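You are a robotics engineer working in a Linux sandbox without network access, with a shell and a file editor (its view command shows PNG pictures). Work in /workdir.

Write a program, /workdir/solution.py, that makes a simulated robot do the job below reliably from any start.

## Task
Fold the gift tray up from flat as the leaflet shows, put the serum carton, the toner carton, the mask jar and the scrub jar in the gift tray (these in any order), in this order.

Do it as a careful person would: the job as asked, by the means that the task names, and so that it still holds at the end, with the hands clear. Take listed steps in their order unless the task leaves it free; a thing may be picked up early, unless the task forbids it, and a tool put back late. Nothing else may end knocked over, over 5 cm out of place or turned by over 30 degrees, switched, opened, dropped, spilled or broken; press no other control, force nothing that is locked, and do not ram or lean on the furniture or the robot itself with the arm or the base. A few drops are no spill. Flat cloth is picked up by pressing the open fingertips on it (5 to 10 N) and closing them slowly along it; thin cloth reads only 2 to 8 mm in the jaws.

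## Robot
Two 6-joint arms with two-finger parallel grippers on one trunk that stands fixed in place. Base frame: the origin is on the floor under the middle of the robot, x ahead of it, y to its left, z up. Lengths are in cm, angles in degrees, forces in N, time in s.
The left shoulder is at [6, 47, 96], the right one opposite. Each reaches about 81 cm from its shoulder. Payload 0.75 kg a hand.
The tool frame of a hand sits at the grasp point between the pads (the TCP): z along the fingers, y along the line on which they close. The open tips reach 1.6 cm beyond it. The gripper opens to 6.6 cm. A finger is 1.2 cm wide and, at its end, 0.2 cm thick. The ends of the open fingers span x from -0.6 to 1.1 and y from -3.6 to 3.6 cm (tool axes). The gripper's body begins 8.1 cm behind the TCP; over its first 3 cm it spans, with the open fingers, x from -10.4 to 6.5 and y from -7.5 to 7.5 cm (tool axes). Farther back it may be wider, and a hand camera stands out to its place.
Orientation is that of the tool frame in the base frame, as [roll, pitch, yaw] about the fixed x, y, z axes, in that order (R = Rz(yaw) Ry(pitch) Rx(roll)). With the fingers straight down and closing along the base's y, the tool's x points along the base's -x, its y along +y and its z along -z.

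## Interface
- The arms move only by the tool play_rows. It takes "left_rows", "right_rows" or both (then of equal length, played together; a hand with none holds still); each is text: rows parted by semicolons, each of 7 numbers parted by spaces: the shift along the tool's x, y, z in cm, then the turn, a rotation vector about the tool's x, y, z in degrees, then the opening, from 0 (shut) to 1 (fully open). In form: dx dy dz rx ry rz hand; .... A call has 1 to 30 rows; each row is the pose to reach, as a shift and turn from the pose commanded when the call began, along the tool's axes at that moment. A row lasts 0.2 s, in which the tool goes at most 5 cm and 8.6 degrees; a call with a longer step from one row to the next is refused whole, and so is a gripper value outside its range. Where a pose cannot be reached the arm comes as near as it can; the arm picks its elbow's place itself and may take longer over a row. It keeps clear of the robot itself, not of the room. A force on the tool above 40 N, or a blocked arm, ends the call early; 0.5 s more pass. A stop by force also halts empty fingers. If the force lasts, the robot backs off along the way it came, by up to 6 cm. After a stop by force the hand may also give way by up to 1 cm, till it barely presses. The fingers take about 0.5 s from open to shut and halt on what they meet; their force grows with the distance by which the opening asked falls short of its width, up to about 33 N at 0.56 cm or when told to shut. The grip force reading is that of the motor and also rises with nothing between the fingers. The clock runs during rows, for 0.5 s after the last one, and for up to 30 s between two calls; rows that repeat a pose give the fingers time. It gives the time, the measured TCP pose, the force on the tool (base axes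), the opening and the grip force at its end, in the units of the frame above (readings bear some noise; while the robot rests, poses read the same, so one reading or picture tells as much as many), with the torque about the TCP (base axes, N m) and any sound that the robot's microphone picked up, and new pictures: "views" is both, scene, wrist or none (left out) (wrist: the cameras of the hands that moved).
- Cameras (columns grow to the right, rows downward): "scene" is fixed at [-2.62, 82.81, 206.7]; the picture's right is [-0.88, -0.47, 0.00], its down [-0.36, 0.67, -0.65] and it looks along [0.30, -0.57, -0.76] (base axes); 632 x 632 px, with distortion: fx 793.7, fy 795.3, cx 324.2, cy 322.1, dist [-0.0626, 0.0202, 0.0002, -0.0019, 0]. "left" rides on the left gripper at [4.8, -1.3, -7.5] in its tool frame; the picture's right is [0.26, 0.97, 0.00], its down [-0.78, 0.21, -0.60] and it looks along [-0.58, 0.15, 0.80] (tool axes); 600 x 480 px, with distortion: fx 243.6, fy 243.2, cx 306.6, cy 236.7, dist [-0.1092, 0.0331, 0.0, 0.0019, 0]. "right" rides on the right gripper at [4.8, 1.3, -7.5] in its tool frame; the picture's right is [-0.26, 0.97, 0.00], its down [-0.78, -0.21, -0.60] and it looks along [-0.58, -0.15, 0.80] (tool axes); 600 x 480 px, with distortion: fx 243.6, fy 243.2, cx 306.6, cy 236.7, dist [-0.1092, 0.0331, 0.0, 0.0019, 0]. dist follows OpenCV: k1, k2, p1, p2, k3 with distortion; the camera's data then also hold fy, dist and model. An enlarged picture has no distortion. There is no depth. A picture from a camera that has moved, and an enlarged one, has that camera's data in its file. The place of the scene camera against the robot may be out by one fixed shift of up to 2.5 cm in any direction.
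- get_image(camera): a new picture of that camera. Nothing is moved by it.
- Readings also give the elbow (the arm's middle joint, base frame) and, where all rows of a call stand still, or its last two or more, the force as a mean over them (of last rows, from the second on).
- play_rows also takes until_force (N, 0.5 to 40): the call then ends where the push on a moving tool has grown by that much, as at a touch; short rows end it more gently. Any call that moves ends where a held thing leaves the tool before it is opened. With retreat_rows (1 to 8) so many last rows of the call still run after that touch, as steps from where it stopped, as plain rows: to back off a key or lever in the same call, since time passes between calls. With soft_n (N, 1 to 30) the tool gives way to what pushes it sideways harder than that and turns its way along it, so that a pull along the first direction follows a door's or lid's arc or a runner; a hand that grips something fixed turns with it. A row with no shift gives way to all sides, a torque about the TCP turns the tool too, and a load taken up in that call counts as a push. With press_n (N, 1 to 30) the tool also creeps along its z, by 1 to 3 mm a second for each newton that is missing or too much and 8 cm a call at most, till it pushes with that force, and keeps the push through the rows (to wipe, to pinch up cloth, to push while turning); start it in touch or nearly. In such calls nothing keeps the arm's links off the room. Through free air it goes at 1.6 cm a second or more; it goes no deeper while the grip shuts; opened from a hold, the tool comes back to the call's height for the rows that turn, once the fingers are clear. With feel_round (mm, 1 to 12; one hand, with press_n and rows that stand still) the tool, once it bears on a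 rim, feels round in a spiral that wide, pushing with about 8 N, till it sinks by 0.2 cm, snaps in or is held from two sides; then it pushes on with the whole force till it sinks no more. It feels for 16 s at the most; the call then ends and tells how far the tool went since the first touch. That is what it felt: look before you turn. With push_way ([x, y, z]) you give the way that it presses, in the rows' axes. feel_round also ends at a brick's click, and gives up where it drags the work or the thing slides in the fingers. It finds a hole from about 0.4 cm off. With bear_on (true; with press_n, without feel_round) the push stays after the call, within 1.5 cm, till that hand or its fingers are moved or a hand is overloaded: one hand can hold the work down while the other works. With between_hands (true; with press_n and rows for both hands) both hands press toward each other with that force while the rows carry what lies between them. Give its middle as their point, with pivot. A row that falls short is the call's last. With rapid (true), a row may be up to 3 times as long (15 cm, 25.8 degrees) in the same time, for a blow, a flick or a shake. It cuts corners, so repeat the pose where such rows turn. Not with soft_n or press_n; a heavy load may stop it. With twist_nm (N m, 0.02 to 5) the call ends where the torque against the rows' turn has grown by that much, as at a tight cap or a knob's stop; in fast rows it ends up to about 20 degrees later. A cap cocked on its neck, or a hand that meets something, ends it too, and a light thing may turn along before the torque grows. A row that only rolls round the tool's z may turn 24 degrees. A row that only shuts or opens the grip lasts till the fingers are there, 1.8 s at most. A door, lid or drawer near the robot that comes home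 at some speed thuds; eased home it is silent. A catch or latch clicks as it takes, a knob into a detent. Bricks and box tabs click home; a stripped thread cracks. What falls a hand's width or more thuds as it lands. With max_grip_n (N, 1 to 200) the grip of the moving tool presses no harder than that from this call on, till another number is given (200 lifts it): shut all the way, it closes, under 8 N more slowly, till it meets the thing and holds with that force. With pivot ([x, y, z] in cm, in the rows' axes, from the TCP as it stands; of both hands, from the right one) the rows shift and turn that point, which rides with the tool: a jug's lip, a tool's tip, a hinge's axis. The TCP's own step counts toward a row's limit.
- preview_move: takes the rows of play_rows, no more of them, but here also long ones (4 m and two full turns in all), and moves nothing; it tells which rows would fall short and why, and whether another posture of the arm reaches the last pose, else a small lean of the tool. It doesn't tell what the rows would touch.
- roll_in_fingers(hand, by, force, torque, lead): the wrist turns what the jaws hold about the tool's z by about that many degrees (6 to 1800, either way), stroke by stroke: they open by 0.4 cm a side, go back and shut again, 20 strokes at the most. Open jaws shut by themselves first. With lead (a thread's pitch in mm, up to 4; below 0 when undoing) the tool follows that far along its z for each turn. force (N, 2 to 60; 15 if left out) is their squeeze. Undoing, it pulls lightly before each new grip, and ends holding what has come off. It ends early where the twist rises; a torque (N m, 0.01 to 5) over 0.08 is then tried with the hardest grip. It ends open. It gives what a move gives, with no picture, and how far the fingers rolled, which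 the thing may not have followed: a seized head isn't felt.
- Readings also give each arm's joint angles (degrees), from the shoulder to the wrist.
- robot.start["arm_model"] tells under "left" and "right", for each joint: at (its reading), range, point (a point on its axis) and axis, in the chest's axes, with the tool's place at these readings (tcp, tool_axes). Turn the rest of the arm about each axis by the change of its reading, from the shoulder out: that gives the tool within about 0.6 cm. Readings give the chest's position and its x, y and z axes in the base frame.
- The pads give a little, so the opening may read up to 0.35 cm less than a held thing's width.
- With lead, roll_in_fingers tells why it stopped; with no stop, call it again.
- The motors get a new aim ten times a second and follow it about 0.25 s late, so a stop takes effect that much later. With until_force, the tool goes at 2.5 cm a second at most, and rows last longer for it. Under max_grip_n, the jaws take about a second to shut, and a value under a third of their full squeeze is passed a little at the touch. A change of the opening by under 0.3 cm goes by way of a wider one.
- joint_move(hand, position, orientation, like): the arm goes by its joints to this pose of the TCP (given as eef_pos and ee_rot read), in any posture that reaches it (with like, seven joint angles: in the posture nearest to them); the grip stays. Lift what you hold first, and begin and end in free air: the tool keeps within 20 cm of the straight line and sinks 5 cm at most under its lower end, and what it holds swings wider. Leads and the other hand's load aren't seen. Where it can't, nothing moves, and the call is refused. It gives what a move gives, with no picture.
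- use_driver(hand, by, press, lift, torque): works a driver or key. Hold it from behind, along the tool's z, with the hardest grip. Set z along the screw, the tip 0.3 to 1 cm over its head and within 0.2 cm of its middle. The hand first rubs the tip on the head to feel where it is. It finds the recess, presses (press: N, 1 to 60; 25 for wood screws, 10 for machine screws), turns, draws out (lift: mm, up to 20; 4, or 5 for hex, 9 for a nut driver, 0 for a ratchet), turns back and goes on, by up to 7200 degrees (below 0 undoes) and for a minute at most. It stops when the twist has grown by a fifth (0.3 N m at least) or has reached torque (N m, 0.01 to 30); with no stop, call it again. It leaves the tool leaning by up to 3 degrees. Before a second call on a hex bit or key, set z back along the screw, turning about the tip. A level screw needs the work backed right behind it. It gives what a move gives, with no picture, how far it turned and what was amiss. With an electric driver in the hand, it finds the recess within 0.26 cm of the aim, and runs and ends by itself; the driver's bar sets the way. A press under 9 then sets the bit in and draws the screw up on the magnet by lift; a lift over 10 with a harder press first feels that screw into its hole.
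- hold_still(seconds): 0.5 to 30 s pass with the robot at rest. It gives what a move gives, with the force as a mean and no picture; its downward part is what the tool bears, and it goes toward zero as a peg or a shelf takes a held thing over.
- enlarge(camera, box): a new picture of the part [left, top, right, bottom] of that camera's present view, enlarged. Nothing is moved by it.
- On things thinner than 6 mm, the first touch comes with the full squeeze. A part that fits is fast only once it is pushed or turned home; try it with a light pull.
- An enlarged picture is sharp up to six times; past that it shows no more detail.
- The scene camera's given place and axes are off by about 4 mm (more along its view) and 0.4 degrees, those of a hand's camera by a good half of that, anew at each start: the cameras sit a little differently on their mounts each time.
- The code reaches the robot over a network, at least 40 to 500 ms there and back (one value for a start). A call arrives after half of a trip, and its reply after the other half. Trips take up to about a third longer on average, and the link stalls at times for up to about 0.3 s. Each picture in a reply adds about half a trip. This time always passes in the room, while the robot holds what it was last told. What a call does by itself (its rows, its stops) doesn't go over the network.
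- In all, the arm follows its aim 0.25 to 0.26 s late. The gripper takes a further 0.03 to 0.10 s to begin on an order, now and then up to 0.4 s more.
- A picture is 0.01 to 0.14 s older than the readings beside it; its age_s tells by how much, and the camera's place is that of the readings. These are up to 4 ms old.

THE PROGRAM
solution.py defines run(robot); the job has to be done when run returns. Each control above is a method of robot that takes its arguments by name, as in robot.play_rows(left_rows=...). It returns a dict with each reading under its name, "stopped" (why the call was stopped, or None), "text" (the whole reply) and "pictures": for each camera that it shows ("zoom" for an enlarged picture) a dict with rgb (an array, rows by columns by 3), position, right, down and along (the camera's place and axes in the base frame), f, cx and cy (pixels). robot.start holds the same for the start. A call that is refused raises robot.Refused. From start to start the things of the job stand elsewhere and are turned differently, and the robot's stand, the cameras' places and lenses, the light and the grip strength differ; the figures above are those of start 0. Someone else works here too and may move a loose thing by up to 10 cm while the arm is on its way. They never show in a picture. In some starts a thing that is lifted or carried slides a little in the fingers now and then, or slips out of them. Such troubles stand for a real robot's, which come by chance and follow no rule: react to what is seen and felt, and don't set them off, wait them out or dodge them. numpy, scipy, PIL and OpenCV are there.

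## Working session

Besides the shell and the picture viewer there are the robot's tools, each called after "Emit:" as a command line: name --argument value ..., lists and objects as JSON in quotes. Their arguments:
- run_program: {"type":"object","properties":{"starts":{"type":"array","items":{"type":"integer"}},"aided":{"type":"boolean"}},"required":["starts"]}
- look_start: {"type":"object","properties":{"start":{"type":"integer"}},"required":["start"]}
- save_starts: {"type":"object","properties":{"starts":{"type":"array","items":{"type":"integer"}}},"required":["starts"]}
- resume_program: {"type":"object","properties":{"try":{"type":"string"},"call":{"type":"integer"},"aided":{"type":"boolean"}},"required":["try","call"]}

Start 0 reads:
time: 0.0
left_eef_pos: [31.56, 72.73, 103.97]
left_ee_rot: [-178.9, -1.2, -179.8]
left_contact_force: [0.0, -0.1, -0.2]
left_torque: [-0.02, -0.01, -0.03]
left_width: 6.61
left_grasp_force: 0.1
left_joint angles: [-45.1, 1.8, 0.0, 91.7, -0.1, 88.1, -45.0]
left_elbow: [10.99, 51.54, 125.76]
right_eef_pos: [33.05, -12.33, 102.39]
right_ee_rot: [-179.0, -0.7, -179.8]
right_contact_force: [-0.4, 0.3, -0.1]
right_torque: [0.02, 0.02, 0.0]
right_width: 6.61
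right_grasp_force: 0.2
right_joint angles: [52.1, 16.9, 0.0, 74.3, 0.0, 90.1, 51.8]
right_elbow: [14.93, -35.39, 123.02]
chest position: [0.01, 0.0, 95.99]
chest axes: [[1.0, 0.0, 0.0], [0.0, 1.0, 0.0], [0.0, 0.0, 1.0]]
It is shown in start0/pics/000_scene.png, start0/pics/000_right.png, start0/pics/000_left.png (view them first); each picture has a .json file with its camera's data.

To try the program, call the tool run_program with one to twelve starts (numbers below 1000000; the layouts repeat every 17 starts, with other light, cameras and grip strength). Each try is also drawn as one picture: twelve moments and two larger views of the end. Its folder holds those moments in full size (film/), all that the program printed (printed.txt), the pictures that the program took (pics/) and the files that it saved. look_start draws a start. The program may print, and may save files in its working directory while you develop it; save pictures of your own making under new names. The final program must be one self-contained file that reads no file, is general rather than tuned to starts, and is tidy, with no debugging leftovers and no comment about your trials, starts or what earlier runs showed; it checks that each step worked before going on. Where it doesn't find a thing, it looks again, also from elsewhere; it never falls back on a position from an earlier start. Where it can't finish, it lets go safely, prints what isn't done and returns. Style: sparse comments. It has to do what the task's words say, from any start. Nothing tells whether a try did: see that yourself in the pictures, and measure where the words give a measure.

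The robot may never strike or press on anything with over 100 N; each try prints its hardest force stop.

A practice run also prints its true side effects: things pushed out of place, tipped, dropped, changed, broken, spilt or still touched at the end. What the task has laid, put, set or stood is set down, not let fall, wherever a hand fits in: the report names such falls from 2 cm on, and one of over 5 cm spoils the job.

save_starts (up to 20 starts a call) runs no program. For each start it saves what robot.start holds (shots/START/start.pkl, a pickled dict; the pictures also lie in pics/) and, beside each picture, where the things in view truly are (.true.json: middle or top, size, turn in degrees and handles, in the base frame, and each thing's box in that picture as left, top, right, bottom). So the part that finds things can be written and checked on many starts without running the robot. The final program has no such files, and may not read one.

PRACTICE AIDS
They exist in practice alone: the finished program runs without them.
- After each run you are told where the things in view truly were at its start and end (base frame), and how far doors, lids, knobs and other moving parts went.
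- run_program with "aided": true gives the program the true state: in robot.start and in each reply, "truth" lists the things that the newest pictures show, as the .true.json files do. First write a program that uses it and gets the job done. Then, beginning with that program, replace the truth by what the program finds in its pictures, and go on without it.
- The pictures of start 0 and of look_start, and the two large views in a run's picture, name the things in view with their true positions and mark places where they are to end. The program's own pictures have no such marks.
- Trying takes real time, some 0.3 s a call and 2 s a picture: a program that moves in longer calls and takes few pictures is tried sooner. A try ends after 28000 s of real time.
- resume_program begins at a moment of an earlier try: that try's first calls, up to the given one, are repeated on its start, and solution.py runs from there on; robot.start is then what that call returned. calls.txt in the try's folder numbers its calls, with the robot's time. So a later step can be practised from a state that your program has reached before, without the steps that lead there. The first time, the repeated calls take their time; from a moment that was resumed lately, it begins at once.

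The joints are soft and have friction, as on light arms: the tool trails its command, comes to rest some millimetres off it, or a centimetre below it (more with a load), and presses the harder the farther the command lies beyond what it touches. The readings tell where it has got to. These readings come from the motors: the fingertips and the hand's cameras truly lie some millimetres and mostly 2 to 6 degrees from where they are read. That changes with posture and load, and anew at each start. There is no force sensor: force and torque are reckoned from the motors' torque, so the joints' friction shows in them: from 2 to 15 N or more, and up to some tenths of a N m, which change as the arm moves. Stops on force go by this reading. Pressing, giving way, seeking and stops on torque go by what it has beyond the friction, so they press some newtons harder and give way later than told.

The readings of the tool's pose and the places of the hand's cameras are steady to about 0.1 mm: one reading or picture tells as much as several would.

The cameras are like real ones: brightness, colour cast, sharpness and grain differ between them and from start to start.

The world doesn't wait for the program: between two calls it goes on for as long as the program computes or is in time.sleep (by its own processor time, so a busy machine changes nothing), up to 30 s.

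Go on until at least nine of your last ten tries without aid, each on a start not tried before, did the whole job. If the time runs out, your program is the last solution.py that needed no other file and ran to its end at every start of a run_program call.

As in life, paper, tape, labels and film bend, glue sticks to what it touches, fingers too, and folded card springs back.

```bash
cd /workdir; ls -laR . | head -50; cat start0/pics/*.json; nproc; free -g; python3 -V; pip list 2>/dev/null
```

```text
.:
total 16
drwxr-xr-x  4 agent agent 4096 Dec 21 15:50 .
drwxr-xr-x 22 root  root  4096 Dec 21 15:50 ..
drwxr-xr-x  2 agent agent 4096 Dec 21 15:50 pics
drwxr-xr-x  3 agent agent 4096 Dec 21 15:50 start0

./pics:
total 8
drwxr-xr-x 2 agent agent 4096 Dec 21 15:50 .
drwxr-xr-x 4 agent agent 4096 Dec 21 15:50 ..

./start0:
total 12
drwxr-xr-x 3 agent agent 4096 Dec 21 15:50 .
drwxr-xr-x 4 agent agent 4096 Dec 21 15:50 ..
drwxr-xr-x 2 agent agent 4096 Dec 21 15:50 pics

./start0/pics:
total 1152
drwxr-xr-x 2 agent agent   4096 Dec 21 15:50 .
drwxr-xr-x 3 agent agent   4096 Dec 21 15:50 ..
-rw-r--r-- 1 agent agent    272 Jan  1  1970 000_left.json
-rw-r--r-- 1 agent agent 291990 Jan  1  1970 000_left.png
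-rw-r--r-- 1 agent agent    273 Jan  1  1970 000_right.json
-rw-r--r-- 1 agent agent 343819 Jan  1  1970 000_right.png
-rw-r--r-- 1 agent agent    274 Jan  1  1970 000_scene.json
-rw-r--r-- 1 agent agent 519371 Jan  1  1970 000_scene.png
{"position": [26.86, 71.46, 111.52], "right": [-0.2588, 0.9659, -0.0135], "down": [0.7877, 0.2191, 0.5758], "along": [0.5591, 0.1384, -0.8174], "f": 243.6, "cx": 306.6, "cy": 236.7, "fy": 243.2, "dist": [-0.1092, 0.0331, 0.0, 0.0019, 0], "model": "radial", "age_s": 0.028}{"position": [28.37, -11.0, 109.84], "right": [0.2533, 0.9671, -0.0215], "down": [0.7843, -0.1923, 0.5899], "along": [0.5664, -0.1664, -0.8072], "f": 243.6, "cx": 306.6, "cy": 236.7, "fy": 243.2, "dist": [-0.1092, 0.0331, 0.0, 0.0019, 0], "model": "radial", "age_s": 0.039}{"position": [-2.62, 82.81, 206.7], "right": [-0.8835, -0.4684, 0.0], "down": [-0.3567, 0.6728, -0.6481], "along": [0.3036, -0.5726, -0.7615], "f": 793.7, "cx": 324.2, "cy": 322.1, "fy": 795.3, "dist": [-0.0626, 0.0202, 0.0002, -0.0019, 0], "model": "radial", "age_s": 0.06}2
               total        used        free      shared  buff/cache   available
Mem:               3           0           3           0           0           3
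Swap:              0           0           0
Python 3.13.15
```

View /workdir/start0/pics/000_scene.png

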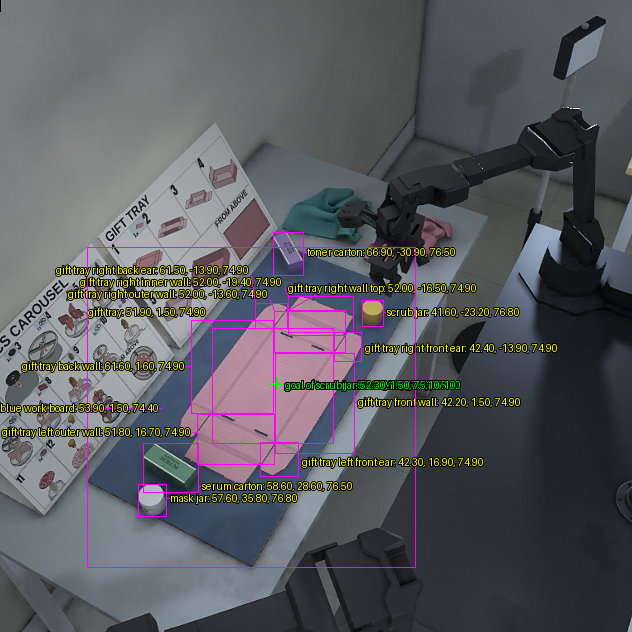

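View /workdir/start0/pics/000_right.png

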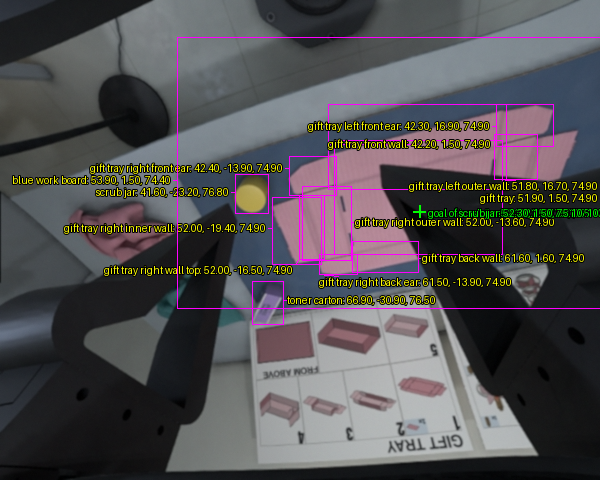

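View /workdir/start0/pics/000_left.png

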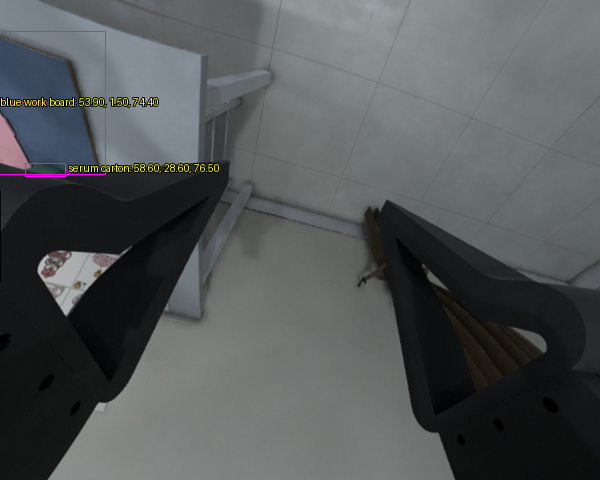

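Emit:
save_starts --starts '[0,1,2,3,4,5,6,7,8,9,10,11,12,13,14,15,16]'

```text
shots/0: start.pkl, pics/000_scene.true.json, pics/000_right.true.json, pics/000_left.true.json
shots/1: start.pkl, pics/000_scene.true.json, pics/000_right.true.json, pics/000_left.true.json
shots/2: start.pkl, pics/000_scene.true.json, pics/000_right.true.json, pics/000_left.true.json
shots/3: start.pkl, pics/000_scene.true.json, pics/000_right.true.json, pics/000_left.true.json
shots/4: start.pkl, pics/000_scene.true.json, pics/000_right.true.json, pics/000_left.true.json
shots/5: start.pkl, pics/000_scene.true.json, pics/000_right.true.json, pics/000_left.true.json
shots/6: start.pkl, pics/000_scene.true.json, pics/000_right.true.json, pics/000_left.true.json
shots/7: start.pkl, pics/000_scene.true.json, pics/000_right.true.json, pics/000_left.true.json
shots/8: start.pkl, pics/000_scene.true.json, pics/000_right.true.json, pics/000_left.true.json
shots/9: start.pkl, pics/000_scene.true.json, pics/000_right.true.json, pics/000_left.true.json
shots/10: start.pkl, pics/000_scene.true.json, pics/000_right.true.json, pics/000_left.true.json
shots/11: start.pkl, pics/000_scene.true.json, pics/000_right.true.json, pics/000_left.true.json
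shots/12: start.pkl, pics/000_scene.true.json, pics/000_right.true.json, pics/000_left.true.json
shots/13: start.pkl, pics/000_scene.true.json, pics/000_right.true.json, pics/000_left.true.json
shots/14: start.pkl, pics/000_scene.true.json, pics/000_right.true.json, pics/000_left.true.json
shots/15: start.pkl, pics/000_scene.true.json, pics/000_right.true.json, pics/000_left.true.json
shots/16: start.pkl, pics/000_scene.true.json, pics/000_right.true.json, pics/000_left.true.json
```

```bash
cd /workdir; ls -R shots/0; cat shots/0/pics/000_scene.true.json; echo; python3 -c "
import pickle,pprint
d=pickle.load(open('shots/0/start.pkl','rb'))
for k,v in d.items():
    if k=='pictures':
        for c,p in v.items():
            print(c,{a:(b if a!='rgb' else b.shape) for a,b in p.items()})
    else: print(k,repr(v))
"
```

```text
shots/0:
pics
start.pkl

shots/0/pics:
000_left.json
000_left.png
000_left.true.json
000_right.json
000_right.png
000_right.true.json
000_scene.json
000_scene.png
000_scene.true.json
{"time_s": 0.0, "things": [{"name": "gift tray", "centre": [51.9, 1.5, 74.9], "size": [25.1, 14.3, 0.3], "yaw": -90.0, "tilt": 0, "foot_top_z": [74.8, 75.1], "box": [212, 328, 333, 443]}, {"name": "serum carton", "centre": [58.6, 28.6, 76.5], "size": [10.0, 3.5, 3.5], "yaw": 174.0, "tilt": 0, "foot_top_z": [74.8, 78.3], "box": [143, 443, 198, 492]}, {"name": "gift tray inside", "top": [52.3, 1.5, 75.1], "size": [20.7, 11.6], "yaw": -90.0}, {"name": "toner carton", "centre": [66.9, -30.9, 76.5], "size": [10.0, 3.5, 3.5], "yaw": 141.0, "tilt": 0, "foot_top_z": [74.8, 78.3], "box": [273, 232, 303, 275]}, {"name": "mask jar", "centre": [57.6, 35.8, 76.8], "size": [4.5, 4.5, 4.0], "yaw": 168.0, "tilt": 0, "foot_top_z": [74.8, 78.8], "box": [138, 484, 166, 516]}, {"name":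 "scrub jar", "centre": [41.6, -23.2, 76.8], "size": [4.5, 4.5, 4.0], "yaw": 66.0, "tilt": 0, "foot_top_z": [74.8, 78.8], "box": [362, 300, 383, 326]}, {"name": "gift tray right front ear", "centre": [42.4, -13.9, 74.9], "handles": [[42.8, -16.7, 74.9]], "moves": "turns", "axis": [-1.0, 0.0, 0.0], "pivot": [42.2, -10.8, 74.9], "now": 0.0, "shut_open": [90.0, 0.0], "box": [334, 332, 361, 361]}, {"name": "gift tray front wall", "centre": [42.2, 1.5, 74.9], "moves": "turns", "axis": [0.0, 1.0, 0.0], "pivot": [44.7, 1.5, 74.9], "now": 0.0, "shut_open": [90.0, 0.0], "box": [275, 353, 354, 453]}, {"name": "gift tray right outer wall", "centre": [52.0, -13.6, 74.9], "moves": "turns", "axis": [-1.0, 0.0, 0.0], "pivot": [51.9, -11.1, 74.9], "now": 0.0, "shut_open": [90.0, 0.0], "box": [274, 311, 345, 352]}, {"name": "gift tray right wall top", "centre": [52.0, -16.5, 74.9], "moves": "turns", "axis": [-1.0, 0.0, 0.0], "pivot": [52.0, -16.2, 74.9], "now": 0.0, "shut_open": [90.0, 0.0], "box": [288, 310, 345, 335]}, {"name": "gift tray right inner wall", "centre": [52.0, -19.4, 74.9], "handles": [[52.0, -21.1, 74.9]], "moves": "turns", "axis": [-1.0, 0.0, 0.0], "pivot": [52.0, -16.8, 74.9], "now": 0.0, "shut_open": [90.0, 0.0], "box": [288, 296, 353, 332]}, {"name": "blue work board", "centre": [53.9, 1.5, 74.4], "size": [72.0, 36.0, 0.8], "yaw": -90.0, "tilt": 0, "foot_top_z": [74.0, 74.8], "box": [87, 247, 415, 567]}, {"name": "gift tray right back ear", "centre": [61.5, -13.9, 74.9], "handles": [[61.1, -16.6, 74.9]], "moves": "turns", "axis": [-1.0, 0.0, 0.0], "pivot": [61.7, -10.7, 74.9], "now": 0.0, "shut_open": [90.0, 0.0], "box": [255, 303, 287, 328]}, {"name": "gift tray left front ear", "centre": [42.3, 16.9, 74.9], "handles": [[42.7, 19.7, 74.9]], "moves": "turns", "axis":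 [1.0, 0.0, 0.0], "pivot": [42.1, 13.7, 74.9], "now": 0.0, "shut_open": [90.0, 0.0], "box": [260, 442, 298, 476]}, {"name": "gift tray back wall", "centre": [61.6, 1.6, 74.9], "moves": "turns", "axis": [0.0, -1.0, 0.0], "pivot": [59.0, 1.6, 74.9], "now": 0.0, "shut_open": [90.0, 0.0], "box": [191, 320, 273, 413]}, {"name": "gift tray left outer wall", "centre": [51.8, 16.7, 74.9], "moves": "turns", "axis": [1.0, 0.0, 0.0], "pivot": [51.8, 14.1, 74.9], "now": 0.0, "shut_open": [90.0, 0.0], "box": [197, 414, 274, 464]}]}
stopped None
text 'time: 0.0\nleft_eef_pos: [31.56, 72.73, 103.97]\nleft_ee_rot: [-178.9, -1.2, -179.8]\nleft_contact_force: [0.0, -0.1, -0.2]\nleft_torque: [-0.02, -0.01, -0.03]\nleft_width: 6.61\nleft_grasp_force: 0.1\nleft_joint angles: [-45.1, 1.8, 0.0, 91.7, -0.1, 88.1, -45.0]\nleft_elbow: [10.99, 51.54, 125.76]\nright_eef_pos: [33.05, -12.33, 102.39]\nright_ee_rot: [-179.0, -0.7, -179.8]\nright_contact_force: [-0.4, 0.3, -0.1]\nright_torque: [0.02, 0.02, 0.0]\nright_width: 6.61\nright_grasp_force: 0.2\nright_joint angles: [52.1, 16.9, 0.0, 74.3, 0.0, 90.1, 51.8]\nright_elbow: [14.93, -35.39, 123.02]\nchest position: [0.01, 0.0, 95.99]\nchest axes: [[1.0, 0.0, 0.0], [0.0, 1.0, 0.0], [0.0, 0.0, 1.0]]'
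time 0.0
left_eef_pos [31.56, 72.73, 103.97]
left_ee_rot [-178.9, -1.2, -179.8]
left_contact_force [0.0, -0.1, -0.2]
left_torque [-0.02, -0.01, -0.03]
left_width 6.61
left_grasp_force 0.1
left_joint angles [-45.1, 1.8, 0.0, 91.7, -0.1, 88.1, -45.0]
left_elbow [10.99, 51.54, 125.76]
right_eef_pos [33.05, -12.33, 102.39]
right_ee_rot [-179.0, -0.7, -179.8]
right_contact_force [-0.4, 0.3, -0.1]
right_torque [0.02, 0.02, 0.0]
right_width 6.61
right_grasp_force 0.2
right_joint angles [52.1, 16.9, 0.0, 74.3, 0.0, 90.1, 51.8]
right_elbow [14.93, -35.39, 123.02]
chest position [0.01, 0.0, 95.99]
chest axes [[1.0, 0.0, 0.0], [0.0, 1.0, 0.0], [0.0, 0.0, 1.0]]
scene {'position': array([ -2.62,  82.81, 206.7 ]), 'right': array([-0.8835, -0.4684,  0.    ]), 'down': array([-0.3567,  0.6728, -0.6481]), 'along': array([ 0.3036, -0.5726, -0.7615]), 'f': 793.7, 'cx': 324.2, 'cy': 322.1, 'fy': 795.3, 'dist': array([-0.0626,  0.0202,  0.0002, -0.0019,  0.    ]), 'model': 'radial', 'age_s': 0.06, 'rgb': (632, 632, 3)}
right {'position': array([ 28.37, -11.  , 109.84]), 'right': array([ 0.2533,  0.9671, -0.0215]), 'down': array([ 0.7843, -0.1923,  0.5899]), 'along': array([ 0.5664, -0.1664, -0.8072]), 'f': 243.6, 'cx': 306.6, 'cy': 236.7, 'fy': 243.2, 'dist': array([-0.1092,  0.0331,  0.    ,  0.0019,  0.    ]), 'model': 'radial', 'age_s': 0.039, 'rgb': (480, 600, 3)}
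left {'position': array([ 26.86,  71.46, 111.52]), 'right': array([-0.2588,  0.9659, -0.0135]), 'down': array([0.7877, 0.2191, 0.5758]), 'along': array([ 0.5591,  0.1384, -0.8174]), 'f': 243.6, 'cx': 306.6, 'cy': 236.7, 'fy': 243.2, 'dist': array([-0.1092,  0.0331,  0.    ,  0.0019,  0.    ]), 'model': 'radial', 'age_s': 0.028, 'rgb': (480, 600, 3)}
arm_model {'left': {'at': [-45.13, 1.8, 0.0, 91.75, -0.09, 88.08, -44.96], 'range': [[-175.0, 175.0], [-104.0, 70.0], [0.0, 0.0], [2.0, 178.0], [-175.0, 175.0], [-105.0, 126.0], [-175.0, 175.0]], 'point': [[6.0, 47.0, -4.8], [6.0, 47.0, 0.0], [6.0, 47.0, 0.0], [10.87, 51.89, 29.8], [24.95, 66.04, 28.56], [31.99, 73.11, 27.94], [31.77, 72.91, 17.47]], 'axis': [[0.0, 0.0, -1.0], [-0.7087, 0.7055, 0.0], [0.0, 0.0, 0.0], [-0.7087, 0.7055, 0.0], [-0.7041, -0.7074, 0.062], [-0.7087, 0.7055, 0.0016], [0.0213, 0.0191, 0.9996]], 'slides': [False, False, False, False, False, False, False], 'tcp': [31.57, 72.73, 7.97], 'tool_axes': [[-0.9998, -0.0036, 0.0206], [-0.004, 0.9998, -0.019], [-0.0205, -0.0191, -0.9996]]}, 'right': {'at': [52.07, 16.89, 0.0, 74.28, -0.03, 90.11, 51.84], 'range': [[-175.0, 175.0], [-104.0, 70.0], [0.0, 0.0], [2.0, 178.0], [-175.0, 175.0], [-105.0, 126.0], [-175.0, 175.0]], 'point': [[6.0, -47.0, -4.81], [6.0, -47.0, 0.0], [6.0, -47.0, 0.0], [14.86, -35.63, 26.98], [27.15, -19.86, 26.57], [33.3, -11.97, 26.36], [33.16, -12.16, 15.89]], 'axis': [[0.0, 0.0, 1.0], [-0.7888, 0.6147, 0.0], [0.0, 0.0, 0.0], [-0.7888, 0.6147, 0.0], [0.6145, 0.7886, -0.0205], [-0.7888, 0.6147, -0.0005], [-0.0134, -0.018, -0.9997]], 'slides': [False, False, False, False, False, False, False], 'tcp': [33.04, -12.33, 6.39], 'tool_axes': [[-0.9999, -0.0032, 0.0126], [-0.0034, 0.9998, -0.018], [-0.0126, -0.018, -0.9998]]}}
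```

```bash
cd /workdir; python3 -c "
from PIL import Image
ims=[Image.open(f'shots/{i}/pics/000_scene.png') for i in range(17)]
print([i.size for i in ims])
for k in range(3):
    W=Image.new('RGB',(632*3,632*2))
    for j,im in enumerate(ims[k*6:k*6+6]):
        W.paste(im,((j%3)*632,(j//3)*632))
    W.save(f'/tmp/m{k}.png')
"; python3 -c "import cv2,scipy,numpy;print(cv2.__version__,scipy.__version__,numpy.__version__)"; python3 -c "import mujoco"; python3 -c "import matplotlib"
```

```text
[(632, 632), (632, 632), (632, 632), (632, 632), (632, 632), (632, 632), (632, 632), (632, 632), (632, 632), (632, 632), (632, 632), (632, 632), (632, 632), (632, 632), (632, 632), (632, 632), (632, 632)]
4.12.0 1.16.1 2.3.5Traceback (most recent call last):
  File "<string>", line 1, in <module>
    import matplotlib
ModuleNotFoundError: No module named 'matplotlib'
```

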